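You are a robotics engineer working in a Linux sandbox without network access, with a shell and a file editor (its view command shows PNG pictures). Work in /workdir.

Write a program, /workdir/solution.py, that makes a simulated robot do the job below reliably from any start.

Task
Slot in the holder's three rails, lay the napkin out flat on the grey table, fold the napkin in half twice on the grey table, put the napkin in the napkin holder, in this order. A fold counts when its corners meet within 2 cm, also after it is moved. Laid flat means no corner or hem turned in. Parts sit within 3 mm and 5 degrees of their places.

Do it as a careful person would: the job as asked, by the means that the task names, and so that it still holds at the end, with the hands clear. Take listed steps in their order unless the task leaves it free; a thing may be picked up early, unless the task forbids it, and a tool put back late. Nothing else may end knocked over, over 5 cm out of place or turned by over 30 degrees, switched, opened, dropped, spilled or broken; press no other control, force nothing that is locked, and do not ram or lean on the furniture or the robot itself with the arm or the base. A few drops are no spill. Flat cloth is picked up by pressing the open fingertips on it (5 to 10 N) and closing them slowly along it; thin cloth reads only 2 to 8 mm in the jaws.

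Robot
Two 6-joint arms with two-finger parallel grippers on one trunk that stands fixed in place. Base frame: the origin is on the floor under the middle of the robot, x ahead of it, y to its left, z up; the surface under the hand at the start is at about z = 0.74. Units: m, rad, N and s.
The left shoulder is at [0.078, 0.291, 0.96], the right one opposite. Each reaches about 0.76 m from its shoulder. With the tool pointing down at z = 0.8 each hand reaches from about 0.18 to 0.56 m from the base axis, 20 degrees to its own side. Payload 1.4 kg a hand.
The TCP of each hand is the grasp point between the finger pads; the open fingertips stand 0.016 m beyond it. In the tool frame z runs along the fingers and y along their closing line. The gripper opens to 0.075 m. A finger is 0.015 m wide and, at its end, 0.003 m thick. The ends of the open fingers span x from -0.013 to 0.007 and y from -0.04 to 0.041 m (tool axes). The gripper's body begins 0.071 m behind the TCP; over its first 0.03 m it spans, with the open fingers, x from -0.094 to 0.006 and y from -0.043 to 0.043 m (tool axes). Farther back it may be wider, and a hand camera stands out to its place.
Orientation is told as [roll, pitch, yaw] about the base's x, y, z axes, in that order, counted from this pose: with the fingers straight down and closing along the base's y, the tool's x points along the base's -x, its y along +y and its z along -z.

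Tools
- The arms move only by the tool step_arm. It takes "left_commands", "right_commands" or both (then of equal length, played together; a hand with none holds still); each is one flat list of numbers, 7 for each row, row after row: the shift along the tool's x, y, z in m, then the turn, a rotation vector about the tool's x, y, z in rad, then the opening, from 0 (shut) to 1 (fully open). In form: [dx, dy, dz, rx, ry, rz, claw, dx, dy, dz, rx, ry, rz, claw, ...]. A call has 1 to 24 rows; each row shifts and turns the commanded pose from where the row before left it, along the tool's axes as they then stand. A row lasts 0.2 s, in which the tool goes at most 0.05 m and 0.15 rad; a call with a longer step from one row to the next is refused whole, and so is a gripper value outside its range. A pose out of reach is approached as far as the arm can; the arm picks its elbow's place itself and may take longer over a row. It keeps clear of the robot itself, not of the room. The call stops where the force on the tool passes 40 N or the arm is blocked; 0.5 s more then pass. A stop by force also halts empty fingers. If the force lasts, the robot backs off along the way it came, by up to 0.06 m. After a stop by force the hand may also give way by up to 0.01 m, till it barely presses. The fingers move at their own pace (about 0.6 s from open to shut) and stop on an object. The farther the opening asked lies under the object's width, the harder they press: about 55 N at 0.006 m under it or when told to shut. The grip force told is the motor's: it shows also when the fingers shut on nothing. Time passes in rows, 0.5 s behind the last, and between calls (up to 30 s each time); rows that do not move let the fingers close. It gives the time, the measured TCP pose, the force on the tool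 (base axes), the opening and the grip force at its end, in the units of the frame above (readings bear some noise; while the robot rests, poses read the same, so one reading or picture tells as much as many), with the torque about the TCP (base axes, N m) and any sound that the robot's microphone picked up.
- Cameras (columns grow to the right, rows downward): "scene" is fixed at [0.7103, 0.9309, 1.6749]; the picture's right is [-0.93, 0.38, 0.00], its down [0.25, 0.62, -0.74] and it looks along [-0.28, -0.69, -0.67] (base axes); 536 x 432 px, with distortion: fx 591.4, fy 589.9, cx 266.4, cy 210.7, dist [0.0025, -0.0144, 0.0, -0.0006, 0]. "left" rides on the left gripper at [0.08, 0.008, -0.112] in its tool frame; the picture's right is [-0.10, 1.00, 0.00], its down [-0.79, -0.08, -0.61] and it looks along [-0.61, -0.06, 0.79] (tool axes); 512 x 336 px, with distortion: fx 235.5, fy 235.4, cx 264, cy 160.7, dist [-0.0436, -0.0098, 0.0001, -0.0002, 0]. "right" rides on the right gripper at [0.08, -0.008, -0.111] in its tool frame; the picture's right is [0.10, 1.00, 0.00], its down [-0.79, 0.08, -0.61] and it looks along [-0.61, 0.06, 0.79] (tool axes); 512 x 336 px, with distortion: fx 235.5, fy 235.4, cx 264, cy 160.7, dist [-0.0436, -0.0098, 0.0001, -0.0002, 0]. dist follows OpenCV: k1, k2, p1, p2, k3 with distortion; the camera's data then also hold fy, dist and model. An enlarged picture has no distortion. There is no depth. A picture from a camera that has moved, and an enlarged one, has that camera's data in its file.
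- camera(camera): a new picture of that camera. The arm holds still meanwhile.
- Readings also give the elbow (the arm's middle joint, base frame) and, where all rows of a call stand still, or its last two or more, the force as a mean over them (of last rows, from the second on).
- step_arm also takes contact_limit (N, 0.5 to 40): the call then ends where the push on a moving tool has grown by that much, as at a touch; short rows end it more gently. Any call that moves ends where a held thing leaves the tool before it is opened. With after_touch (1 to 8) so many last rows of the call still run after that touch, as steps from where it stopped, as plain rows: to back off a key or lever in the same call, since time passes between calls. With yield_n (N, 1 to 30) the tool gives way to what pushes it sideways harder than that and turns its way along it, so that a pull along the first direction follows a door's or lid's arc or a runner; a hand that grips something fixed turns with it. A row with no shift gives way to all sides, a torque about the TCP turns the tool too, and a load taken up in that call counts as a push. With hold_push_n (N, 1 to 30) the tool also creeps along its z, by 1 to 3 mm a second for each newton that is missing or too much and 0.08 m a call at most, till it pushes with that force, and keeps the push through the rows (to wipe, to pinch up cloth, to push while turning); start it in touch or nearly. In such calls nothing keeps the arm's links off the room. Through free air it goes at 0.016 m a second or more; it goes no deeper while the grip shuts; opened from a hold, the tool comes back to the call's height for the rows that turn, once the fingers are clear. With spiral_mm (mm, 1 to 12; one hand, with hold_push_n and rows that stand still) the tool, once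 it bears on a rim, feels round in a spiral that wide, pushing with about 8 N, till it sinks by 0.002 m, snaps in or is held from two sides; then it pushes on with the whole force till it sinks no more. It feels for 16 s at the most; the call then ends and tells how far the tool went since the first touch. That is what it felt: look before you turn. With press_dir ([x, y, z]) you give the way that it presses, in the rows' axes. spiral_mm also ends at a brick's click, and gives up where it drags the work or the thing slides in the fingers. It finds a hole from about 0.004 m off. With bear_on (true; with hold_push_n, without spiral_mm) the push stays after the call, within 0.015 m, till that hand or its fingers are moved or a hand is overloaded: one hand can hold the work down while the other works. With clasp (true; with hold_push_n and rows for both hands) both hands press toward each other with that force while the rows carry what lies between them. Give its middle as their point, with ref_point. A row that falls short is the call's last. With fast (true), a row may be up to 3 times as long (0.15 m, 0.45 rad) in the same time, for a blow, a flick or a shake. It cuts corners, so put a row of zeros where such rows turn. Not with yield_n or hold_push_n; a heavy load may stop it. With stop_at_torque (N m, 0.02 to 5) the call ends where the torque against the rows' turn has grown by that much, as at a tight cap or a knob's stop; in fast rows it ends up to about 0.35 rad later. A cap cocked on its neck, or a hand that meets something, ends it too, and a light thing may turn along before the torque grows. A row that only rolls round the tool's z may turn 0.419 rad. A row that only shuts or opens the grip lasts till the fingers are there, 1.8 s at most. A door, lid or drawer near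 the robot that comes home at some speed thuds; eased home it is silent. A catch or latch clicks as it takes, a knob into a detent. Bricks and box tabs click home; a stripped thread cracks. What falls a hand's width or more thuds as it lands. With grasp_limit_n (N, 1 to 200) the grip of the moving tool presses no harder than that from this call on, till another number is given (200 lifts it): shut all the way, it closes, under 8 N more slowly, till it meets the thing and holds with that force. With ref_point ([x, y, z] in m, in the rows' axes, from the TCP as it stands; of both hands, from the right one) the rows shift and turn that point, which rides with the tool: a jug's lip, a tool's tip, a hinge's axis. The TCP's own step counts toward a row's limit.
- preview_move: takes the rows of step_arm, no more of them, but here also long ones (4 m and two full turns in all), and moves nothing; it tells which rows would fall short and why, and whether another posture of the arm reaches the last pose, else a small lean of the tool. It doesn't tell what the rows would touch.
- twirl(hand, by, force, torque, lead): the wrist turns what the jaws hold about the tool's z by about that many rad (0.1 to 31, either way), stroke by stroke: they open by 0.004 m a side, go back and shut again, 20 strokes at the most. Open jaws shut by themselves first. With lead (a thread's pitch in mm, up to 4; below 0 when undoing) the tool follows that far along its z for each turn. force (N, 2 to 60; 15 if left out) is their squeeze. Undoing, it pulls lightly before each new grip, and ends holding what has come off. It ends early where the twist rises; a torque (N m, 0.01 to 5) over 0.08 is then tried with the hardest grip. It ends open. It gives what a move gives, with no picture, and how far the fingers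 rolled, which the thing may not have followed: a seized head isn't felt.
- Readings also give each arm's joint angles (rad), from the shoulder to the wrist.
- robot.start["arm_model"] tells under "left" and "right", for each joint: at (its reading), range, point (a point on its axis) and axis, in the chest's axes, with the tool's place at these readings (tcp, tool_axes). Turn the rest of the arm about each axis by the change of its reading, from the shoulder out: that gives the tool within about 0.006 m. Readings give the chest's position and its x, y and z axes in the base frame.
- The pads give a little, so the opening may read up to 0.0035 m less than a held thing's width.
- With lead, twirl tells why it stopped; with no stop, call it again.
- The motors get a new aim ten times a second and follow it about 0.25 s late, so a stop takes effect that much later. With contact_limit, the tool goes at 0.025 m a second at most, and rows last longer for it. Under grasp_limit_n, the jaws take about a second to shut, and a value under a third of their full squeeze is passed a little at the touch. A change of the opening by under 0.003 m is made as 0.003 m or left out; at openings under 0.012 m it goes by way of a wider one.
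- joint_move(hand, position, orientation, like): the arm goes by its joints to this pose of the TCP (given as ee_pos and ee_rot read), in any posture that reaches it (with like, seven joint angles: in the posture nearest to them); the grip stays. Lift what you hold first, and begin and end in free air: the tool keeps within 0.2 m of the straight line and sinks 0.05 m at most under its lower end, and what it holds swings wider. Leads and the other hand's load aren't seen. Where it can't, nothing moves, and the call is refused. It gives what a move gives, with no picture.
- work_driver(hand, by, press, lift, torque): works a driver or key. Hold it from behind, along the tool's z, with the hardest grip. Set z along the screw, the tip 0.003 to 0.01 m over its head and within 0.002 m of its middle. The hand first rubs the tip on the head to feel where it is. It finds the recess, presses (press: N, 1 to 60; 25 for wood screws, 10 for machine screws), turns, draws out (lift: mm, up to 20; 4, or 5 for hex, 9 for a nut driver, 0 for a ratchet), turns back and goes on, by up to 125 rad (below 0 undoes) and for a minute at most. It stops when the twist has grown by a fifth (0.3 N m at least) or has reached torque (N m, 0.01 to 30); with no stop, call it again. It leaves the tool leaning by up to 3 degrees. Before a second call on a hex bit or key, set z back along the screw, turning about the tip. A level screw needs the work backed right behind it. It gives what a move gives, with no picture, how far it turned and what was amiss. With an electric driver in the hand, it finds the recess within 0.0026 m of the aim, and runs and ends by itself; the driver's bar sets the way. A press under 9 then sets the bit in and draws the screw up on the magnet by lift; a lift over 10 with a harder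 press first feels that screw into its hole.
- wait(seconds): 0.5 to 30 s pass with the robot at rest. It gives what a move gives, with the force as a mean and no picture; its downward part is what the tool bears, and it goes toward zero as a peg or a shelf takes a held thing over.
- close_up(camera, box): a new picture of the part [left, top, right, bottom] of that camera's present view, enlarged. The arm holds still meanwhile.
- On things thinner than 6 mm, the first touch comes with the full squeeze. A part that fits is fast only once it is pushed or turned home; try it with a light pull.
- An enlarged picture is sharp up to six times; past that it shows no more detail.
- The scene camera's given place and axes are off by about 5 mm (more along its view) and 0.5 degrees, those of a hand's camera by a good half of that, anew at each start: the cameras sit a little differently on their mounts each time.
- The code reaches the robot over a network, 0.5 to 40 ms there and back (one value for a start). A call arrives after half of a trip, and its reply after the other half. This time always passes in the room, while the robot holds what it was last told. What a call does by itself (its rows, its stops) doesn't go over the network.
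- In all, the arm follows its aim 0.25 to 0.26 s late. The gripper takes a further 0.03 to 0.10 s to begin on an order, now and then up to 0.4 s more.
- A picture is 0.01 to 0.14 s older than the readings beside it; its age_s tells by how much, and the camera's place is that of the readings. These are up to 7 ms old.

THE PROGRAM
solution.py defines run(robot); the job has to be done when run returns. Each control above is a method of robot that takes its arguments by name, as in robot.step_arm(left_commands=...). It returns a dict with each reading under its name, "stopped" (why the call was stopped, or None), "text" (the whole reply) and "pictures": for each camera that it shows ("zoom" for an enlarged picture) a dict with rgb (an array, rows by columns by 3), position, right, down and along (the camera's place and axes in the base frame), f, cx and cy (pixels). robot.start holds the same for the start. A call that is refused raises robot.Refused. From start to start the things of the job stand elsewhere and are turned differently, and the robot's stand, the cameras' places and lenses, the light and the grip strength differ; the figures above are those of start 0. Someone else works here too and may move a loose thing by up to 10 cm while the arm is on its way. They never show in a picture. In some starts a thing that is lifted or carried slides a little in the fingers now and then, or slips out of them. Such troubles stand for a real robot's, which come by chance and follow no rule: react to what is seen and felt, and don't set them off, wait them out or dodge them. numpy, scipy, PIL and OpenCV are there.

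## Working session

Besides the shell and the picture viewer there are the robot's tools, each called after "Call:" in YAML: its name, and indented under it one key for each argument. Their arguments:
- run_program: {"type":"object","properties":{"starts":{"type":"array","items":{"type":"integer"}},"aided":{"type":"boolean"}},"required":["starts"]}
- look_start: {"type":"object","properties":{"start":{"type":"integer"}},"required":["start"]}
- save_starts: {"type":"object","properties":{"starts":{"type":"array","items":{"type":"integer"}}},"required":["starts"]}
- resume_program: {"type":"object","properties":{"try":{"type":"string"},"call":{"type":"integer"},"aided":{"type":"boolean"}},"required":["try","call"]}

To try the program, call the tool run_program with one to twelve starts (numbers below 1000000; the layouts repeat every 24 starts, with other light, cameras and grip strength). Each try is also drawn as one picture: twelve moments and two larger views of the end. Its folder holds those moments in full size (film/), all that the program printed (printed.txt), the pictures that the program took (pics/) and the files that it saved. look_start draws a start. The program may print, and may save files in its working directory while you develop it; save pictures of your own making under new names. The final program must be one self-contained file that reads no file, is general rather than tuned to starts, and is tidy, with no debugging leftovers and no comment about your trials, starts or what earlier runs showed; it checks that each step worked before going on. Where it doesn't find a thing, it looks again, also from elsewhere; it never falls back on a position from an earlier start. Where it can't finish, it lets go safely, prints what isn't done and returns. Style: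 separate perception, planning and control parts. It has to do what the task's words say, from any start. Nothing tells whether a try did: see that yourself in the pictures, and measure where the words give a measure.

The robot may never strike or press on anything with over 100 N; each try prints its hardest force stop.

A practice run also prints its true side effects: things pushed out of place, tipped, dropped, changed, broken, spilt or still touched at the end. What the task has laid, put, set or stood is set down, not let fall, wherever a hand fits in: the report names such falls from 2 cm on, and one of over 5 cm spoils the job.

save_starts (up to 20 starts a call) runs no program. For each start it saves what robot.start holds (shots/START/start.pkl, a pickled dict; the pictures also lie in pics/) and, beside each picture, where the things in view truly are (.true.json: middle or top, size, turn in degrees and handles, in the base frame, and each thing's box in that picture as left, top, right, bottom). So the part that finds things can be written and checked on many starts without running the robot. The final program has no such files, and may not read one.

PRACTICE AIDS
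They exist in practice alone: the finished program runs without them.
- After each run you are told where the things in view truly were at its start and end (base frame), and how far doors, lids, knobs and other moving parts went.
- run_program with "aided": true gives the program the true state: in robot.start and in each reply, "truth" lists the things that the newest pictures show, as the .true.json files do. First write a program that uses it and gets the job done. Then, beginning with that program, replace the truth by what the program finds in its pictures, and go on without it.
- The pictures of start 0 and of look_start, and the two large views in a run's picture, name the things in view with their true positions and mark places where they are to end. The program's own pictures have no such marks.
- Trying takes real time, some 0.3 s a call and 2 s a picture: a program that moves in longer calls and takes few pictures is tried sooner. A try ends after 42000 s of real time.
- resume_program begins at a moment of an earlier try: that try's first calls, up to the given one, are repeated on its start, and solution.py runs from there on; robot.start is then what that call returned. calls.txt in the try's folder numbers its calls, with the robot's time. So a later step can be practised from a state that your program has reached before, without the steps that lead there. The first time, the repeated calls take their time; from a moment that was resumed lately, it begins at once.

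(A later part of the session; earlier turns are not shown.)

```bash
cd /workdir && cat parts/p20* parts/p22* parts/p26* parts/p24*
```

```text
# =============================================================================
# Perception: pictures and colours
# =============================================================================

class View:
    """A picture with its camera model. grey is the table's colour in that camera."""

    def __init__(self, picture, grey=None):
        self.rgb = picture["rgb"]
        axes = np.array([picture["right"], picture["down"], picture["along"]], float).T
        self.pose = Pose(picture["position"], Rotation.from_matrix(axes).as_matrix())
        self.focal = np.array([picture["f"], picture.get("fy", picture["f"])], float)
        self.centre = np.array([picture["cx"], picture["cy"]], float)
        self.dist = np.array(picture.get("dist", np.zeros(5)), float)
        self.size = np.array(self.rgb.shape[1::-1])
        logs = np.log(cv2.GaussianBlur(self.rgb.astype(np.float32), (0, 0), 0.6) + 8)
        red, blue = logs[..., 0] - logs[..., 1], logs[..., 2] - logs[..., 1]
        self.light = logs[..., 1]
        self.grey = self.table_colour(red, blue) if grey is None else grey
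        self.red, self.blue = red - np.float32(self.grey[0]), blue - np.float32(self.grey[1])
        self.light = self.light - np.float32(self.grey[2])
        self.fingers = np.zeros(self.light.shape, bool)

    def mark_fingers(self, tool, width):
        """Marks what the gripper that carries the camera hides."""
        parts = [[[0.018, y, z] for y in np.linspace(-0.052, 0.052, 5) for z in (-0.067, -0.1)]]
        parts += [[[x, side * (width / 2 + y), z] for x, y, z in FINGER_SHAPE] for side in (-1, 1)]
        parts = [parts[0], parts[1] + parts[2]] if width < 0.02 else parts
        mask = np.zeros(self.light.shape, np.uint8)
        for part in parts:
            cv2.fillConvexPoly(mask, cv2.convexHull(self.project(tool @ part).astype(np.int32)), 1)
        margin = 2 * int(0.022 * self.focal[0]) + 1
        self.fingers = cv2.dilate(mask, cv2.getStructuringElement(cv2.MORPH_ELLIPSE, (margin, margin))) > 0

    def mark_balls(self, balls):
        """Marks what balls, rows of x, y, z and radius, may hide."""
        mask = self.fingers.astype(np.uint8)
        for centre, radius in zip(balls[:, :3], balls[:, 3] + 0.018):
            depth = (centre - self.pose.p) @ self.pose.R[:, 2]
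            if depth > 0.5 * norm(centre - self.pose.p):
                cv2.circle(mask, tuple(int(v) for v in self.project(centre)), int(self.focal[0] * radius / depth), 1, -1)
        self.fingers = mask > 0

    def table_colour(self, red, blue):
        """The commonest colour where the table in front of the robot must lie."""
        x, y = np.meshgrid(np.linspace(0.28, 0.72, 45), np.linspace(-0.55, 0.55, 110))
        pixels = self.project(np.c_[x.ravel(), y.ravel(), np.full(x.size, TABLE_Z)])
        u, v = np.round(pixels[self.shows(pixels)]).astype(int).T
        colours = np.c_[red[v, u], blue[v, u], self.light[v, u]]
        colours = colours[(np.abs(colours[:, :2]).max(axis=1) < 0.25) & (colours[:, 2] > 4.45)
                          & (self.rgb[v, u].max(axis=1) < 245)]
        if len(colours) < 20:
            return np.array([0.0, 0.0, 5.0])
        trials = colours[::max(1, len(colours) // 150)]
        near = np.abs(trials[:, None, :2] - colours[None, :, :2]).max(axis=2) < 0.02
        return np.median(colours[near[near.sum(axis=1).argmax()]], axis=0)

    def placed(self, pose):
        """The same picture, taken to be seen from another camera pose."""
        other = copy.copy(self)
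        other.pose = pose
        return other

    def project(self, points):
        local = (np.asarray(points, float) - self.pose.p) @ self.pose.R
        x, y = (local[..., i] / np.maximum(local[..., 2], 1e-4) for i in (0, 1))
        k1, k2, p1, p2 = self.dist[:4]
        r2 = np.minimum(x * x + y * y, 2.2)
        scale = 1 + k1 * r2 + k2 * r2 * r2
        bent = np.stack([x * scale + 2 * p1 * x * y + p2 * (r2 + 2 * x * x),
                         y * scale + 2 * p2 * x * y + p1 * (r2 + 2 * y * y)], axis=-1)
        return np.clip(bent * self.focal + self.centre, -1e4, 1e4)

    def rays(self, pixels):
        bent = (np.asarray(pixels, float) - self.centre) / self.focal
        straight = bent
        for _ in range(6):
            r2 = (straight ** 2).sum(axis=-1, keepdims=True)
            straight = bent / (1 + self.dist[0] * r2 + self.dist[1] * r2 * r2)
        return np.concatenate([straight, np.ones_like(straight[..., :1])], axis=-1) @ self.pose.R.T

    def on_level(self, pixels, z):
        rays = self.rays(pixels)
        return self.pose.p + rays * ((z - self.pose.p[2]) / np.minimum(rays[..., 2:], -1e-3))

    def shows(self, pixels, margin=1):
        return ((pixels >= margin) & (pixels <= self.size - 1 - margin)).all(axis=-1)

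    def sample(self, image, pixels):
        """Values of an image of this view at the pixels; 0 outside."""
        pixels = np.asarray(pixels, np.float32)
        grid = pixels if pixels.ndim == 3 else pixels.reshape(-1, 1, 2)
        values = cv2.remap(image.astype(np.float32, copy=False), grid, None, cv2.INTER_LINEAR)
        return values.reshape(pixels.shape[:-1])

    @property
    def purple(self):
        return np.minimum(self.red, self.blue * 1.3)

    @property
    def gold(self):
        return np.maximum(-self.blue - 0.5 * np.maximum(self.red, 0), 0) * (self.red > -0.08)

    @property
    def brass(self):
        """High on a rail's top, whether that shows gold or glares white."""
        return self.gold + self.light

    @property
    def copper(self):
        return np.clip(self.red, -0.05, 0.3) * (self.blue < 0.1) * (self.blue > -0.4) * np.minimum(np.exp(self.light + 0.7), 1)


class Chart:
    """A level grid over the table: rows along x, columns along y."""

    def __init__(self, low, high, cell):
        self.low, self.cell = np.array(low[:2], float), cell
        self.shape = tuple(np.ceil((np.array(high[:2]) - self.low) / cell).astype(int) + 1)

    def points(self, z):
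        return self.point(np.moveaxis(np.indices(self.shape), 0, -1), z)

    def point(self, index, z):
        xy = self.low + self.cell * np.asarray(index, float)
        return np.concatenate([xy, np.full_like(xy[..., :1], z)], axis=-1)

    def index(self, points):
        return (np.asarray(points, float)[..., :2] - self.low) / self.cell

    def draw(self, view, image, z):
        return view.sample(image, view.project(self.points(z)))


def find_steps(view, image, points, along, toward, reach, least):
    """Looks across model edges for the image's rise in the direction toward.

    Gives the pixels found, the edges' normals in the picture, and which of them count."""
    pixels = view.project(points)
    tangent = view.project(points + 1e-3 * along) - pixels
    tangent /= np.maximum(np.linalg.norm(tangent, axis=1, keepdims=True), 1e-9)
    normal = tangent[:, ::-1] * [1, -1]
    normal *= np.where(((view.project(points + 1e-3 * toward) - pixels) * normal).sum(axis=1) < 0, -1, 1)[:, None]
    offsets = np.arange(-reach - 3, reach + 3.01, 0.5)
    lines = pixels[:, None] + offsets[None, :, None] * normal[:, None]
    profile = sum(view.sample(image, lines + side * tangent[:, None]) for side in (-1.5, 0, 1.5)) / 3
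    rise = ndimage.gaussian_filter1d(profile, 2.0, axis=1, order=1)[:, 5:-5] * 6
    best = (rise * (1 - 0.3 * (offsets[5:-5] / (reach + 1)) ** 2))[:, 1:-1].argmax(axis=1) + 1
    before, peak, after = (rise[np.arange(len(best)), best + i] for i in (-1, 0, 1))
    fine = np.clip(0.5 * (before - after) / np.minimum(before - 2 * peak + after, -1e-6), -1, 1)
    found = pixels + (offsets[5:-5][best] + 0.5 * fine)[:, None] * normal
    return found, normal, view.shows(found, 4) & view.shows(pixels, 4) & (peak > least)


def fit_edges(view, frame, points, found, normal, guess, slack, pivot, scale):
    """Moves a frame so that its points fall on the edges found.

    slack tells how far it may well be from the guess (shift, then turn about the pivot).
    Gives the frame, the errors in pixels and the fit's covariance for errors of one pixel."""
    def pose_of(v):
        return guess.turned(v[3:], pivot).shifted(v[:3])

    def misfit(v):
        return ((view.project(pose_of(v) @ points) - found) * normal).sum(axis=1)

    turn = rotvec(frame.R @ guess.R.T)
    v = np.r_[frame.p - guess.turned(turn, pivot).p, turn]
    for _ in range(6):
        errors = misfit(v)
        slopes = np.array([(misfit(v + 1e-5 * axis) - errors) / 1e-5 for axis in np.eye(6)]).T
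        weights = 1 / (1 + (errors / scale) ** 2) ** 2 / max(scale, 1.0) ** 2
        normal_matrix = slopes.T @ (weights[:, None] * slopes) + np.diag(1 / np.square(slack))
        v = v - np.linalg.solve(normal_matrix, slopes.T @ (weights * errors) + v / np.square(slack))
    return pose_of(v), misfit(v), np.linalg.inv(normal_matrix)


# =============================================================================
# Perception: the holder
# =============================================================================

def spot_holder(view, near=None):
    """The holder's rough pose from its copper frame, and how well that shows."""
    low, high = ((0.1, -0.45), (0.9, 0.75)) if near is None else (near.p - 0.27, near.p + 0.27)
    chart = Chart(low, high, 0.004)
    copper = chart.draw(view, np.minimum(view.copper, 0.2) / 0.2, TABLE_Z + BASE_TOP)
    grid = np.moveaxis(np.indices((75, 75)), 0, -1) * chart.cell - 37 * chart.cell
    best = (-1.0, None)
    for yaw in np.radians(np.arange(-44, 45, 4)):
        ring = np.abs(grid @ rot(yaw * UP)[:2, :2]).max(axis=-1)
        frame = (ring > MIRROR_HALF) & (ring < BASE_HALF)
        around = ~frame & (ring > MIRROR_HALF - 0.02) & (ring < BASE_HALF + 0.015)
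        score = cv2.filter2D(copper, -1, (frame / frame.sum() - around / around.sum()).astype(np.float32),
                             borderType=cv2.BORDER_CONSTANT)
        index = np.unravel_index(score.argmax(), score.shape)
        if score[index] > best[0]:
            best = (float(score[index]), flat_pose(chart.point(index, TABLE_Z), yaw))
    return best[1], best[0]


def holder_edges(eye):
    """Points on the copper frame's edges as seen from eye (holder axes), their run and the copper's side."""
    points, along, toward = [], [], []
    for side in range(4):
        out, run = direction(side * np.pi / 2), direction((side + 1) * np.pi / 2)
        outer_z = 0.0022 if eye @ out > BASE_HALF else BASE_TOP - 0.0004
        grazing = eye[2] < 0.22 and 0 < eye @ out - BASE_HALF < 0.5 * eye[2]
        for half, z, sign in ((MIRROR_HALF, BASE_TOP, 1), (BASE_HALF - 0.0002, outer_z, -1))[:1 if grazing else 2]:
            for s in np.linspace(-0.094, 0.094, 40):
                points.append(half * out + s * run + z * UP)
                along.append(run)
                toward.append(sign * out)
    return np.array(points), np.array(along), np.array(toward)


def hidden_by(box, half, eye, points):
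    """Which points lie behind a box (pose of its middle, half sizes) as seen from the eye."""
    start = box.inverse() @ eye
    rays = box.inverse() @ points - start
    rays[np.abs(rays) < 1e-9] = 1e-9
    a, b = (-np.asarray(half) - start) / rays, (np.asarray(half) - start) / rays
    enter, leave = np.minimum(a, b).max(axis=1), np.maximum(a, b).min(axis=1)
    return (enter < leave) & (enter < 1) & (leave > 0)


def find_pearl(view, centre, reach):
    """The pixel of the white pearl whose middle should lie within reach of this point. None if it doesn't show."""
    sight = unit(centre - view.pose.p)
    one = unit(np.cross(sight, view.pose.R[:, 0]))
    cell, half = 0.0004, int((reach + 0.011) / 0.0004)
    grid = cell * (np.moveaxis(np.indices((2 * half + 1,) * 2), 0, -1) - half)
    points = centre + grid @ [one, np.cross(sight, one)]
    pixels = view.project(points)
    white = view.sample(view.light - 2 * np.abs(view.red - 0.03) - 2 * np.maximum(view.gold - 0.15, 0), pixels)
    radius = np.linalg.norm(grid, axis=-1)[half - 26:half + 27, half - 26:half + 27]
    inside, around = (radius < PEARL_RADIUS - 0.0003), (radius > PEARL_RADIUS) & (radius < PEARL_RADIUS + 0.0018)
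    mean, square = (cv2.filter2D(image, -1, (inside / inside.sum()).astype(np.float32)) for image in (white, white ** 2))
    score = mean - np.sqrt(np.maximum(square - mean ** 2, 0)) - cv2.filter2D(white, -1, (around / around.sum()).astype(np.float32))
    score[(np.linalg.norm(grid, axis=-1) > reach) | ~view.shows(pixels, 12)] = -1
    best = np.unravel_index(score.argmax(), score.shape)
    DEBUG['pearl'] = score[best]  #DEV
    return pixels[best] if score[best] > 0.2 else None


def fit_holder(view, guess, slack, reaches=(14, 7, 3, 2), rails=(), pearl=None):
    """Refines the holder's pose on the frame's edges, and on one pearl (holder axes) if that is given.

    Gives it, the count of points that agree, and its covariance."""
    points, along, toward = holder_edges(guess.inverse() @ view.pose.p)
    clear = np.ones(len(points), bool)
    for x, y in ((-1, -1), (-1, 1), (1, -1), (1, 1)):
        post = guess @ Pose([x * POST_AT, y * POST_AT, 0.03])
        clear &= ~hidden_by(post, (0.014, 0.014, 0.022), view.pose.p, guess @ points)
    for rail in rails:
        clear &= ~hidden_by(rail, RAIL_HALF + 0.002, view.pose.p, guess @ points)
    points, along, toward = points[clear], along[clear], toward[clear]
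    blocked = cv2.dilate((view.fingers | (view.purple > 0.12)).astype(np.uint8), np.ones((7, 7), np.uint8))
    copper, frame, anchor = view.copper, guess, (np.zeros((0, 3)), np.zeros((0, 2)), np.zeros((0, 2)))
    if pearl is not None:
        pixel = find_pearl(view, guess @ pearl, 0.018)
        if pixel is None:
            return guess, 0, None
        frame = guess.shifted(view.on_level(pixel, (guess @ pearl)[2]) - guess @ pearl)
        anchor = (np.tile(pearl, (120, 1)), np.tile(pixel, (120, 1)), np.tile(np.eye(2), (60, 1)))
    for reach in reaches:
        found, normal, good = find_steps(view, copper, frame @ points, along @ frame.R.T, toward @ frame.R.T,
                                         reach, 0.06)
        good &= view.sample(blocked, found) == 0
        if good.sum() < 15:
            return frame, 0, None
        rows = [np.vstack(parts) for parts in zip((points[good], found[good], normal[good]), anchor)]
        frame, errors, spread = fit_edges(view, frame, *rows, guess, slack, view.pose.p, max(0.25 * reach, 0.7))
    DEBUG['holder'] = (rows[1], errors, rows[0])  #DEV
    return frame, int((np.abs(errors[:good.sum()]) < 0.8).sum()), spread


# =============================================================================
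# Perception: the rails
# =============================================================================

def spot_rails(view, middle, z=TABLE_Z + RAIL_HEIGHT):
    """Rough poses of the rails whose tops lie at about this height, within 0.35 m of a point."""
    chart = Chart(middle - 0.35, middle + 0.35, 0.002)
    points = chart.points(z)
    pixels = view.project(points)
    ahead = (points - view.pose.p) @ view.pose.R[:, 2] > 0.6 * np.linalg.norm(points - view.pose.p, axis=-1)
    known = ahead & view.shows(pixels, 2) & (view.sample(view.fingers, pixels) == 0)
    layers = np.dstack([view.sample(view.brass, pixels), view.sample(view.gold, pixels), known]).astype(np.float32)
    length, peaks = round(RAIL_LENGTH / chart.cell), []
    for degrees in range(0, 180, 2):
        turn = cv2.getRotationMatrix2D(tuple((np.array(chart.shape[::-1]) - 1) / 2), degrees, 1.0)
        brass, gold, seen = np.moveaxis(cv2.blur(cv2.warpAffine(layers, turn, chart.shape[::-1]), (3, 5)), -1, 0)
        ridge = np.clip((brass - np.maximum(np.roll(brass, 5, axis=1), np.roll(brass, -5, axis=1))) / 0.25, 0, 1)
        ridge = np.where(seen > 0.99, ridge, 0.4).astype(np.float32)
        beyond = cv2.blur(ridge, (1, 7))
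        score = cv2.blur(ridge, (1, length)) - 0.1 * sum(np.roll(beyond, side * (length // 2 + 6), axis=0) for side in (-1, 1))
        score *= cv2.blur(gold * seen, (1, length)) > 0.1
        back = cv2.invertAffineTransform(turn)
        for row, column in np.argwhere((score > 0.55) & (score == cv2.dilate(score, np.ones((31, 7), np.uint8)))):
            centre = chart.point((back @ [column, row, 1.0])[::-1], z - RAIL_HEIGHT / 2)
            peaks.append((score[row, column], flat_pose(centre, heading(back[::-1, 1]))))
    rails = []
    for score, rail in sorted(peaks, key=lambda peak: -peak[0]):
        if not any((np.abs(other.inverse() @ rail.p)[:2] < [0.2, 0.011]).all() for other in rails):
            rails.append(rail)
            rail.score = score  #DEV
    return rails


def find_rail_ends(view, rail, reach):
    """How far the rail lies along its length from this pose, by those of its ends that show. None if neither does."""
    shifts = np.arange(-reach, reach, 0.0003)
    eye, found = (rail.inverse() @ view.pose.p)[0], []
    for end in (-1, 1):
        rise, shown = np.zeros(len(shifts)), np.ones(len(shifts), bool)
        for level in ((1, -1) if end * eye > RAIL_HALF[0] + 0.012 else (1,)):
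            edge = np.linspace(RAIL_HALF * [end, -0.5, level], RAIL_HALF * [end, 0.5, level], 5) + shifts[:, None, None] * [1, 0, 0]
            pixels = view.project(rail @ edge)
            inward = view.project(rail @ (edge - [end * 1e-3, 0, 0])) - pixels
            inward /= np.linalg.norm(inward, axis=-1, keepdims=True)
            rise += np.max([sum(sign * view.sample(image, pixels + sign * step * inward).mean(axis=1)
                                for sign in (1, -1) for step in (1.0, 2.0, 3.0)) / 3
                            for image in (view.gold, 0.4 * view.brass)], axis=0)
            shown &= (view.shows(pixels, 4) & (view.sample(view.fingers, pixels) == 0)).all(axis=1)
        best = (rise * shown).argmax()
        if rise[best] > 0.14 and 2 < best < len(shifts) - 3 and shown[best - 3:best + 4].all():
            found.append((rise[best], shifts[best]))
    if len(found) == 2 and abs(found[0][1] - found[1][1]) < 0.008:
        return (found[0][1] + found[1][1]) / 2
    return max(found)[1] if found else None


def fit_rail(view, guess, slack, reaches=(8, 4, 2)):
    """Refines a rail's pose on the edges of its top and on its ends. slack is in the rail's axes. None if it isn't there."""
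    local, rail = view.placed(guess.inverse() @ view.pose), Pose()
    model = np.vstack([np.linspace(RAIL_HALF * [-0.97, 0.92 * side, 1], RAIL_HALF * [0.97, 0.92 * side, 1], 70) for side in (-1, 1)])
    toward = -np.sign(model) * [0, 1, 0]
    for reach in reaches:
        steps = [find_steps(local, image, rail @ model, rail.R[:, 0], toward @ rail.R.T, reach, 0.1) for image in (view.gold, view.brass)]
        found, normal = np.where(steps[0][2][:, None], steps[0][0], steps[1][0]), steps[0][1]
        pixels = local.project(rail @ model)
        shown = local.shows(pixels, 4) & (view.sample(view.fingers, pixels) == 0)
        good = shown & (steps[0][2] | steps[1][2])
        if good.sum() < 10:
            return None
        start = Pose([rail.p[0], 0.0, 0.0])
        rail, errors, _ = fit_edges(local, rail, model[good], found[good], normal[good], start, np.r_[1e-5, slack[1:]],
                                    start @ model[shown].mean(axis=0), max(0.25 * reach, 0.7))
        shift = find_rail_ends(local, rail, 2 * slack[0])
        if shift is None:
            return None
        rail = rail.shifted(shift * rail.R[:, 0])
    DEBUG['rail'] = (found[good], errors, (np.abs(errors) < 1.2).sum() / shown.sum())  #DEV
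    return guess @ rail if (np.abs(errors) < 1.8).sum() > 0.55 * shown.sum() else None


# =============================================================================
# Perception: where the hands truly are
# =============================================================================

def find_fingertips(views, predicted):
    """The pixels of the fingertips, in pictures of one hand camera with the same opening. None if they don't show."""
    light, tips = np.max([view.light for view in views], axis=0), []
    for u, v in np.round(predicted).astype(int):
        window = np.exp(cv2.resize(light[v - 16:v + 17, u - 16:u + 17], None, fx=4, fy=4, interpolation=cv2.INTER_CUBIC))
        finger, behind = np.percentile(window, 5), np.median(window[:20])
        labels = ndimage.label(window < (finger + min(behind, 1.0)) / 2)[0]
        if finger > 0.7 * behind or not labels[-1].any():
            return None
        rows, columns = np.nonzero(labels == np.bincount(labels[-1][labels[-1] > 0]).argmax())
        top = rows <= rows.min() + 8
        if rows.min() == 0 or np.ptp(columns[top]) > 40:
            return None
        tips.append([u - 16.5 + (columns[top].mean() + 0.5) / 4, v - 16.5 + (rows.min() + 0.5) / 4])
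    return np.array(tips)


class Calibration:
    """A Kalman filter over the holder's place and each arm's joint offsets and camera mount.

    The joints' readings are off by some degrees. Pictures of the holder tell by how much."""

    JOINT_NOISE = np.array([3, 3, 2, 4, 4, 5]) * 1e-3
    PIXEL_NOISE = 3.0

    def __init__(self, arms, holder):
        self.part = {arm: slice(3 + 12 * i, 15 + 12 * i) for i, arm in enumerate(arms)}
        self.state = np.r_[holder.p[:2], holder.yaw, np.zeros(24)]
        self.spread = np.diag(np.r_[0.03, 0.03, 0.1, np.tile([0.012] + [0.035] * 5 + [0.0025] * 3 + [0.004] * 3, 2)] ** 2)
        for arm in arms:
            slopes = np.zeros((3, len(self.state)))
            slopes[:, self.part[arm]][:, :6] = arm.chain.jacobian(arm.q)[1][:3]
            self.update(np.zeros(3), slopes, 0.008 ** 2 * np.eye(3))

    @property
    def holder(self):
        return flat_pose(at_height(self.state, TABLE_Z), self.state[2])

    def update(self, error, slopes, noise, gate=np.inf):
        inverse = np.linalg.inv(slopes @ self.spread @ slopes.T + noise)
        log(f'  cal chi {error @ inverse @ error:.1f} err', (error * 1000).round(1))  #DEV
        if error @ inverse @ error > gate:
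            return False
        gain = self.spread @ slopes.T @ inverse
        self.state = self.state + gain @ error
        self.spread = self.spread - gain @ slopes @ self.spread
        for arm, part in self.part.items():
            arm.calibrate(self.state[part][:6], self.state[part][6:])
        return True

    def forget_holder(self, holder):
        """Starts the holder's place anew, for it has been moved."""
        self.state[:3] = *holder.p[:2], holder.yaw
        self.spread[:3], self.spread[:, :3] = 0.0, 0.0
        self.spread[:3, :3] = np.diag(np.square([0.03, 0.03, 0.1]))

    def add_holder(self, arm, view, seen, spread):
        """Takes in the holder's pose as seen in a picture of that arm. Tells whether it agrees with the rest."""
        tool, joints = arm.chain.jacobian(arm.q, arm.mount.p)
        camera = tool @ arm.mount
        slopes = np.zeros((6, len(self.state)))
        slopes[:, self.part[arm]] = np.c_[joints, np.kron(np.eye(2), tool.R)]
        slopes[[0, 1, 5], [0, 1, 2]] = -1
        slopes[:3, 2] = -np.cross(UP, camera.p - self.holder.p)
        noise = self.PIXEL_NOISE ** 2 * spread + joints @ np.diag(self.JOINT_NOISE ** 2) @ joints.T
        return self.update(camera.error_to(self.holder @ seen.inverse() @ view.pose), slopes, noise, gate=40)

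    def add_touch(self, arm, height):
        """Takes in that the arm's fingertips stand at this height."""
        tool, joints = arm.chain.jacobian(arm.q, FINGERTIP)
        slopes = np.zeros((1, len(self.state)))
        slopes[0, self.part[arm]][:6] = joints[2]
        self.update(np.array([height - (tool @ FINGERTIP)[2]]), slopes, 0.002 ** 2 * np.eye(1), gate=20)

    def add_fingertips(self, arm, views):
        """Takes in where the open fingertips show in the arm's camera."""
        tips = np.array([[0.0055, side * (arm.width / 2 + 0.0027), FINGERTIP[2]] for side in (-1, 1)])

        def pixels(change):
            return views[0].placed(arm.mount.turned(change[3:]).shifted(change[:3])).project(tips).ravel()

        predicted = pixels(np.zeros(6))
        found = find_fingertips(views, predicted.reshape(2, 2))
        if found is not None:
            slopes = np.zeros((4, len(self.state)))
            slopes[:, self.part[arm]][:, 6:] = np.array([(pixels(1e-5 * axis) - predicted) / 1e-5 for axis in np.eye(6)]).T
            self.update(found.ravel() - predicted, slopes, np.eye(4), gate=25)
```

```bash
cd /workdir && cat parts/p30* parts/p32* parts/p40* parts/p42*
```

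```text
# =============================================================================
# Perception: the napkin
# =============================================================================

TABLE_CHART = Chart((0.1, -0.75), (0.9, 0.5), 0.002)


class Corner:
    """A tip of the napkin's outline. flaw is small where it looks like one of its own corners, lying flat."""

    def __init__(self, point, inward, hems, flaw):
        self.point, self.inward, self.hems, self.flaw = point, inward, hems, flaw


class Sight:
    """What one picture shows of purple cloth, drawn on the table's plan."""

    def __init__(self, view, z=TABLE_Z + 0.001):
        self.view, self.z = view, z
        points = TABLE_CHART.points(z)
        pixels = view.project(points)
        ahead = (points - view.pose.p) @ view.pose.R[:, 2] > 0.6 * np.linalg.norm(points - view.pose.p, axis=-1)
        self.known = ahead & view.shows(pixels, 2) & (view.sample(view.fingers, pixels) == 0)
        self.distance = np.where(self.known, np.linalg.norm(points - view.pose.p, axis=-1), np.inf)
        self.purple = view.sample(view.purple, pixels) * self.known
        self.light = view.sample(view.light, pixels)
        strong = self.purple[self.purple > 0.18]
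        self.level = 0.5 * np.median(strong) if strong.size else 0.18
        cloth = cv2.morphologyEx((self.purple > self.level).astype(np.uint8), cv2.MORPH_OPEN, np.ones((2, 2), np.uint8))
        self.cloth = ndimage.binary_fill_holes(cloth)

    def outline(self, region):
        """Points 1.5 mm apart round the cloth that lies in the region, and which of them are truly seen."""
        labels = ndimage.label(self.cloth)[0]
        counts = np.bincount(labels[region & self.cloth], minlength=1)
        if counts.max() < 100:
            return np.zeros((0, 3)), np.zeros(0, bool)
        piece = labels == counts.argmax()
        near = ndimage.binary_dilation(piece, iterations=2)
        shade = np.where(ndimage.binary_erosion(piece), 2 * self.level, self.purple * near).astype(np.float32)
        fine = cv2.resize(shade, None, fx=3, fy=3, interpolation=cv2.INTER_LINEAR) > self.level
        ring = max(cv2.findContours(fine.astype(np.uint8), cv2.RETR_EXTERNAL, cv2.CHAIN_APPROX_NONE)[0], key=len)
        ring = ndimage.gaussian_filter1d((ring[:, 0, ::-1] - 1) / 3, 2, axis=0, mode="wrap")
        if cv2.contourArea(ring.astype(np.float32), True) < 0:
            ring = ring[::-1]
        run = np.r_[0, np.cumsum(np.linalg.norm(np.diff(ring, axis=0), axis=1))] * TABLE_CHART.cell
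        ring = np.stack([np.interp(np.arange(0, run[-1], 0.0015), run, ring[:, i]) for i in (0, 1)], axis=1)
        seen = ndimage.binary_erosion(self.known, iterations=2)[tuple(np.round(ring).astype(int).T)]
        return TABLE_CHART.point(ring, self.z), seen

    def corners(self, region):
        points, seen = self.outline(region)
        if len(points) < 60:
            return []
        back, on = np.roll(points, 13, axis=0) - points, np.roll(points, -13, axis=0) - points
        angles = np.arctan2(np.cross(on, back)[:, 2], (on * back).sum(axis=1)) % (2 * np.pi)
        tips = (angles == ndimage.minimum_filter1d(angles, 17, mode="wrap")) & (angles < np.radians(152))
        return [self.corner_at(points, i) for i in np.flatnonzero(tips)
                if seen.take(np.arange(i - 12, i + 13), mode="wrap").all()]

    def corner_at(self, points, index):
        """Fits the two hems that meet at this point of the outline."""
        hems, wobble = [], 0.0
        for sign in (1, -1):
            hem = points.take(index + sign * np.arange(3, 19), axis=0, mode="wrap")
            _, spread, axes = np.linalg.svd(hem - hem.mean(axis=0))
            hems.append((hem.mean(axis=0), axes[0] * np.sign(axes[0] @ (hem[-1] - hem[0]))))
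            wobble += spread[1] / 4
        (first, one), (second, two) = hems
        angle, inward = np.arccos(np.clip(one @ two, -1, 1)), unit(one + two)
        meet = first + one * np.linalg.lstsq(np.c_[one, -two], second - first, rcond=None)[0][0]
        blunt = norm(meet - points[index])
        point = meet if blunt < 0.005 else points[index]
        wedge = np.array([point + a * one + b * two for a in np.linspace(0.005, 0.03, 7) for b in np.linspace(0.005, 0.03, 7)])
        shading = ndimage.map_coordinates(self.light, TABLE_CHART.index(wedge).T, order=1).std()
        flaws = np.array([(angle - np.pi / 2) / 0.2, wobble / 0.001, blunt / 0.003, shading / 0.06])
        corner = Corner(point, inward, (one, two), norm(flaws))
        corner.flaws = flaws  #DEV
        return corner


class Napkin:
    """The napkin as several pictures show it together. found is False if none does."""

    def __init__(self, sights, keep_out=None):
        self.sights = sights
        nearest = np.argmin([sight.distance for sight in sights], axis=0)
        known = np.any([sight.known for sight in sights], axis=0)
        cloth = np.take_along_axis(np.array([sight.cloth for sight in sights]), nearest[None], axis=0)[0]
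        labels = ndimage.label(cloth if keep_out is None else cloth & ~keep_out)[0]
        counts = np.bincount(labels[labels > 0], minlength=1)
        self.found = counts.max() * TABLE_CHART.cell ** 2 > 0.004
        if not self.found:
            return
        self.mask = ndimage.binary_fill_holes(labels == counts.argmax())
        self.points = TABLE_CHART.point(np.argwhere(self.mask), TABLE_Z)
        self.centre, self.area = self.points.mean(axis=0), len(self.points) * TABLE_CHART.cell ** 2
        self.unseen = TABLE_CHART.point(np.argwhere(ndimage.binary_dilation(self.mask, iterations=6) & ~known & ~self.mask),
                                        TABLE_Z)
        self.corners = []
        for corner in sorted((c for sight in sights for c in sight.corners(self.mask)), key=lambda c: c.flaw):
            if all(norm(corner.point - other.point) > 0.025 for other in self.corners):
                self.corners.append(corner)


class Sheet:
    """The napkin lying as a rectangle: frame is its middle, half its half sizes."""

    RIM = np.array([point for s in np.linspace(-1, 1, 12, endpoint=False) for point in ((s, -1), (1, s), (-s, 1), (-1, -s))])

    def __init__(self, frame, half):
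        self.frame, self.half = frame, np.array(half, float)

    @classmethod
    def around(cls, napkin, half):
        """The rectangle of these half sizes, the longer one first, that covers the napkin best."""
        box = cv2.boxPoints(cv2.minAreaRect(napkin.points[:, :2].astype(np.float32)))
        longer = max(box[1] - box[0], box[2] - box[1], key=norm)
        period = np.pi / 2 if half[0] == half[1] else np.pi
        return cls(flat_pose(at_height(box.mean(axis=0), TABLE_Z), wrap(heading(longer), period)), half)

    def at(self, u, v):
        """The point at these parts of the half sizes."""
        return self.frame @ [u * self.half[0], v * self.half[1], 0.0]

    def outline_in(self, sight):
        local = self.frame.inverse() @ TABLE_CHART.points(TABLE_Z)
        points, seen = sight.outline((np.abs(local[..., :2]) < self.half + 0.02).all(axis=-1))
        return points[seen]

    def fitted(self, points, give=0.004):
        """The rectangle that fits outline points best. Its half sizes may give by about so much."""
        sheet = self
        for scale in (0.02, 0.01, 0.005, 0.003, 0.003):
            local = (sheet.frame.inverse() @ points)[:, :2]
            axis = (np.abs(local) - sheet.half).argmax(axis=1)
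            normal = np.eye(2)[axis] * np.sign(local)
            errors = (local * normal).sum(axis=1) - sheet.half[axis]
            slopes = np.c_[normal, local[:, 0] * normal[:, 1] - local[:, 1] * normal[:, 0], np.abs(normal)]
            weights = 1 / (1 + (errors / scale) ** 2) / 0.01 ** 2
            firm = 1 / np.square([0.03, 0.03, 0.3, give, give])
            step = np.linalg.solve(slopes.T @ (weights[:, None] * slopes) + np.diag(firm),
                                   slopes.T @ (weights * errors) + firm * np.r_[0, 0, 0, self.half - sheet.half])
            sheet = Sheet(sheet.frame @ flat_pose([step[0], step[1], 0.0], step[2]), sheet.half + step[3:])
        return sheet

    def faults(self, sight, points):
        """How far the cloth's outline strays from each point of the rim; nan where the picture doesn't show."""
        rim = np.array([self.at(u, v) for u, v in self.RIM])
        shown = ndimage.map_coordinates(ndimage.binary_erosion(sight.known, iterations=6), TABLE_CHART.index(rim).T, order=0)
        if len(points) == 0:
            return np.full(len(rim), np.nan)
        gaps = np.linalg.norm(rim[:, None, :2] - points[None, :, :2], axis=-1).min(axis=1)
        return np.where(shown, gaps, np.nan)


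def measure_sheet(napkin, half):
    """The napkin as a rectangle of about these half sizes, and its rim's faults (nan where unseen)."""
    guess, sheets, faults = Sheet.around(napkin, half), [], []
    for sight in napkin.sights:
        points = guess.outline_in(sight)
        if len(points) > 150:
            sheets.append(guess.fitted(points))
            faults.append(sheets[-1].faults(sight, points))
    if not sheets:
        return guess, np.full(len(Sheet.RIM), np.nan)
    turn = np.mean([wrap(sheet.frame.yaw - guess.frame.yaw) for sheet in sheets])
    frame = flat_pose(np.mean([sheet.frame.p for sheet in sheets], axis=0), guess.frame.yaw + turn)
    return Sheet(frame, np.mean([sheet.half for sheet in sheets], axis=0)), np.fmin.reduce(faults)


# =============================================================================
# Planning: what the arms can reach
# =============================================================================

class Chain:
    """One arm's kinematics, from the robot's arm model. Works on the six joints that move."""

    MOVING = [0, 1, 3, 4, 5, 6]
    MARGIN = np.array([0.05, 0.06, 0.05, 0.05, 0.05, 0.08])
    LEAST_BEND = 0.25
    HAND = np.array([[-0.044, 0, -0.125, 0.036], [0.085, 0, -0.122, 0.018], [0.03, 0, -0.122, 0.018],
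                     [-0.003, 0, -0.005, 0.022], [-0.012, 0, -0.045, 0.032]]
                    + [[x, y, -0.085, 0.024] for x in (-0.074, -0.016) for y in (-0.026, 0.026)])

    def __init__(self, model, chest):
        self.zero = np.array(model["at"])[self.MOVING]
        self.points = chest @ np.array(model["point"])[self.MOVING]
        self.axes = np.array([unit(a) for a in np.array(model["axis"])[self.MOVING]]) @ chest.R.T
        self.tool = chest @ Pose(model["tcp"], Rotation.from_matrix(np.array(model["tool_axes"]).T).as_matrix())
        self.low, self.high = (np.array(model["range"])[self.MOVING].T + [self.MARGIN, -self.MARGIN])
        upper, fore = unit(self.points[2] - self.points[1]), unit(self.points[3] - self.points[2])
        self.low[2] = self.zero[2] - np.arccos(upper @ fore) + self.LEAST_BEND
        self.base = self.points[0]

    def frames(self, q):
        """The tool's pose, and each joint's axis and a point on it."""
        R, p, axes, points = np.eye(3), np.zeros(3), [], []
        for axis, point, angle in zip(self.axes, self.points, q - self.zero):
            axes.append(R @ axis)
            points.append(R @ point + p)
            R = R @ rot(axis * angle)
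            p = points[-1] - R @ point
        return Pose(p, R) @ self.tool, np.array(axes), np.array(points)

    def forward(self, q):
        return self.frames(q)[0]

    def jacobian(self, q, point=(0.0, 0.0, 0.0)):
        """The tool's pose, and how the joints shift this point of it and turn it."""
        tool, axes, points = self.frames(q)
        return tool, np.vstack([np.cross(axes, tool @ point - points).T, axes.T])

    def body(self, q):
        """Balls that cover the arm, from the shoulder to the fingers and the camera: rows of x, y, z and radius."""
        tool, axes, joints = self.frames(q)
        links = np.vstack([np.linspace(joints[1], joints[2], 6), np.linspace(joints[2], joints[3], 7)[1:],
                           joints[4] + 0.015 * axes[4], joints[5]])
        return np.vstack([np.c_[links, np.full(len(links), 0.038)], np.c_[tool @ self.HAND[:, :3], self.HAND[:, 3]]])

    def off_box(self, q, frame, half):
        """How far the hand keeps from a box, given by the pose of its middle and its half sizes."""
        balls = self.body(q)[9:]
        return float((np.linalg.norm(np.maximum(np.abs(frame.inverse() @ balls[:, :3]) - half, 0), axis=1) - balls[:, 3]).min())

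    def off_stand(self, q):
        """How far the hand keeps from the robot's own stand: its shelf and its mast."""
        return min(self.off_box(q, Pose([0.0, 0.0, STAND_Z]), (STAND_FRONT, 1.0, STAND_HALF)),
                   self.off_box(q, Pose(), (0.035, 0.035, 2.0)))

    def offset_by(self, offsets):
        """This chain for joints that truly stand so much beyond their readings."""
        other = copy.copy(self)
        other.zero = self.zero - offsets
        return other

    def solve(self, pose, q=None):
        """The joint angles for a pose, and whether they reach it. If not, the fingertips' place comes before the axes."""
        watch()  #DEV
        tip = pose @ FINGERTIP
        if q is None:
            side, out = self.axes[0, 2], heading(pose @ [-0.044, 0, -0.166] - self.base)
            roll = wrap(heading(pose.R[:, 1]) - np.pi / 2 - out)
            q = np.array([side * out, 0.5, 1.6, 0.8, np.pi / 2, -side * roll])
        q = np.clip(q, self.low, self.high)
        aim = pose.R
        for count in range(34):
            tool, slopes = self.jacobian(q, FINGERTIP)
            aim = tool.R if count == 28 else aim
            error = np.r_[tip - tool @ FINGERTIP, rotvec(aim @ tool.R.T)]
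            if norm(error) < 1e-4:
                break
            weights = np.r_[[1.0] * 3, [0.1 if count < 4 else 0.03] * 3]
            slopes, pull, free = slopes * weights[:, None], error * weights, np.ones(6, bool)
            for _ in range(3):
                step = np.linalg.solve((slopes * free).T @ (slopes * free) + 5e-5 * np.eye(6), (slopes * free).T @ pull)
                stuck = (q <= self.low) & (step < 0) | (q >= self.high) & (step > 0)
                if not stuck.any():
                    break
                free &= ~stuck
            room = np.where(step > 0, self.high - q, q - self.low) + 1e-4
            step *= min(1.0, (np.minimum(room + (room < 2e-4), 0.4) / np.maximum(np.abs(step), 1e-9)).min())
            q = np.clip(q + step * (0.5 if 10 < count < 28 else 1.0), self.low, self.high)
        return q, norm(error[:3]) < 1e-3 and norm(rotvec(pose.R @ tool.R.T)) < 4e-3

    def nearest(self, pose):
        """The reachable pose that is nearest to this one."""
        return self.forward(self.solve(pose)[0])

    def reaches(self, pose):
        return self.solve(pose)[1]


def tip_pose(tip, axes):
    """The tool's pose that has its fingertips at this point."""
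    return Pose(np.asarray(tip, float) - axes @ FINGERTIP, axes)


def outward(arm, point):
    return direction(heading(np.asarray(point) - arm.chain.base))


def carry_pose(tip, yaw, lean=0.0):
    """The fingers leaning by so much about their closing line, away from the camera's side."""
    return tip_pose(tip, tool_axes(yaw, lean * direction(yaw)))


def arms_apart(joints):
    """The gap between two arms at these joint angles."""
    one, two = (arm.chain.body(q) for arm, q in joints.items())
    return float((np.linalg.norm(one[:, None, :3] - two[None, :, :3], axis=-1) - one[:, None, 3] - two[None, :, 3]).min())


def clearance(poses):
    return arms_apart({arm: arm.chain.solve(pose)[0] for arm, pose in poses.items()})


def route_clearance(joints, stages):
    """The least gap between the arms, or one and the stand, on swings through stages of joint angles."""
    gaps = []
    for stage in stages:
        for part in np.linspace(0.1, 1, 10):
            now = {arm: q + part * (stage.get(arm, q) - q) for arm, q in joints.items()}
            gaps += [arms_apart(now)] + [arm.chain.off_stand(now[arm]) + 0.013 for arm in stage]
        joints = {**joints, **stage}
    return min(gaps)


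def off_holder(arm, q, holder):
    return arm.chain.off_box(q, holder, (BASE_HALF, BASE_HALF, PEARL_Z + PEARL_RADIUS))


def pinch_pose(arm, point, yaw, swerve, holder, lean=0.0):
    """A reachable pose with both fingertips level at this point, turned from yaw by swerve at most, and its cost.

    It leans by lean or more, if it can."""
    turns = np.arange(-int(swerve / 0.13), int(swerve / 0.13) + 1) * 0.13
    out = outward(arm, point)
    for cost, turn, lean in sorted((abs(turn) + 0.8 * abs(part - lean), turn, part) for turn in turns
                                   for part in np.arange(-6, 7) * 0.1):
        pose = carry_pose(point, yaw + turn, lean)
        wrist = pose @ [-0.044, 0.0, -0.185] - arm.chain.base
        if norm(wrist[:2]) < 0.545 and abs(wrap(yaw + turn - heading(wrist))) < 2.0:
            q, reached = arm.chain.solve(pose.shifted(0.008 * out))
            if reached and arm.chain.off_stand(q) > 0.022 and off_holder(arm, q, holder) > -0.008:
                return pose, cost
    return None, np.inf


def view_pose(arm, target, yaw, height, slant=0.31):
    """A reachable pose from which the arm's camera, about so high, sees the target clear of the fingers."""
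    sight = unit([-0.3, 0.0, 0.95])
    for back in np.arange(0.0, 0.4, 0.03):
        for lift in (height, height - 0.03, height - 0.06):
            eye = target + lift * (UP - slant * direction(yaw)) - back * outward(arm, target)
            eye[0] = max(eye[0], NEAREST_X)
            axes = tool_axes(yaw)
            turn = np.cross(axes @ sight, unit(target - eye))
            axes = rot(unit(turn) * np.arcsin(norm(turn))) @ axes
            pose = Pose(eye - axes @ arm.mount.p, axes)
            q, reached = arm.chain.solve(pose)
            if reached and pose.p[0] > NEAREST_X and pose.p[2] > TABLE_Z + 0.1 and arm.chain.off_stand(q) > 0.02:
                return pose
    return None


def rest_pose(arm):
    return carry_pose([0.29, 0.42 * arm.side, 0.94], 0.0)


def tool_yaw(pose):
    """The yaw that tool_axes takes for this pose, lean aside."""
    lean = np.cross(-UP, pose.R[:, 2])
    upright = rot(-unit(lean) * np.arccos(np.clip(-pose.R[2, 2], -1, 1))) @ pose.R
    return heading(-upright[:, 0])
```

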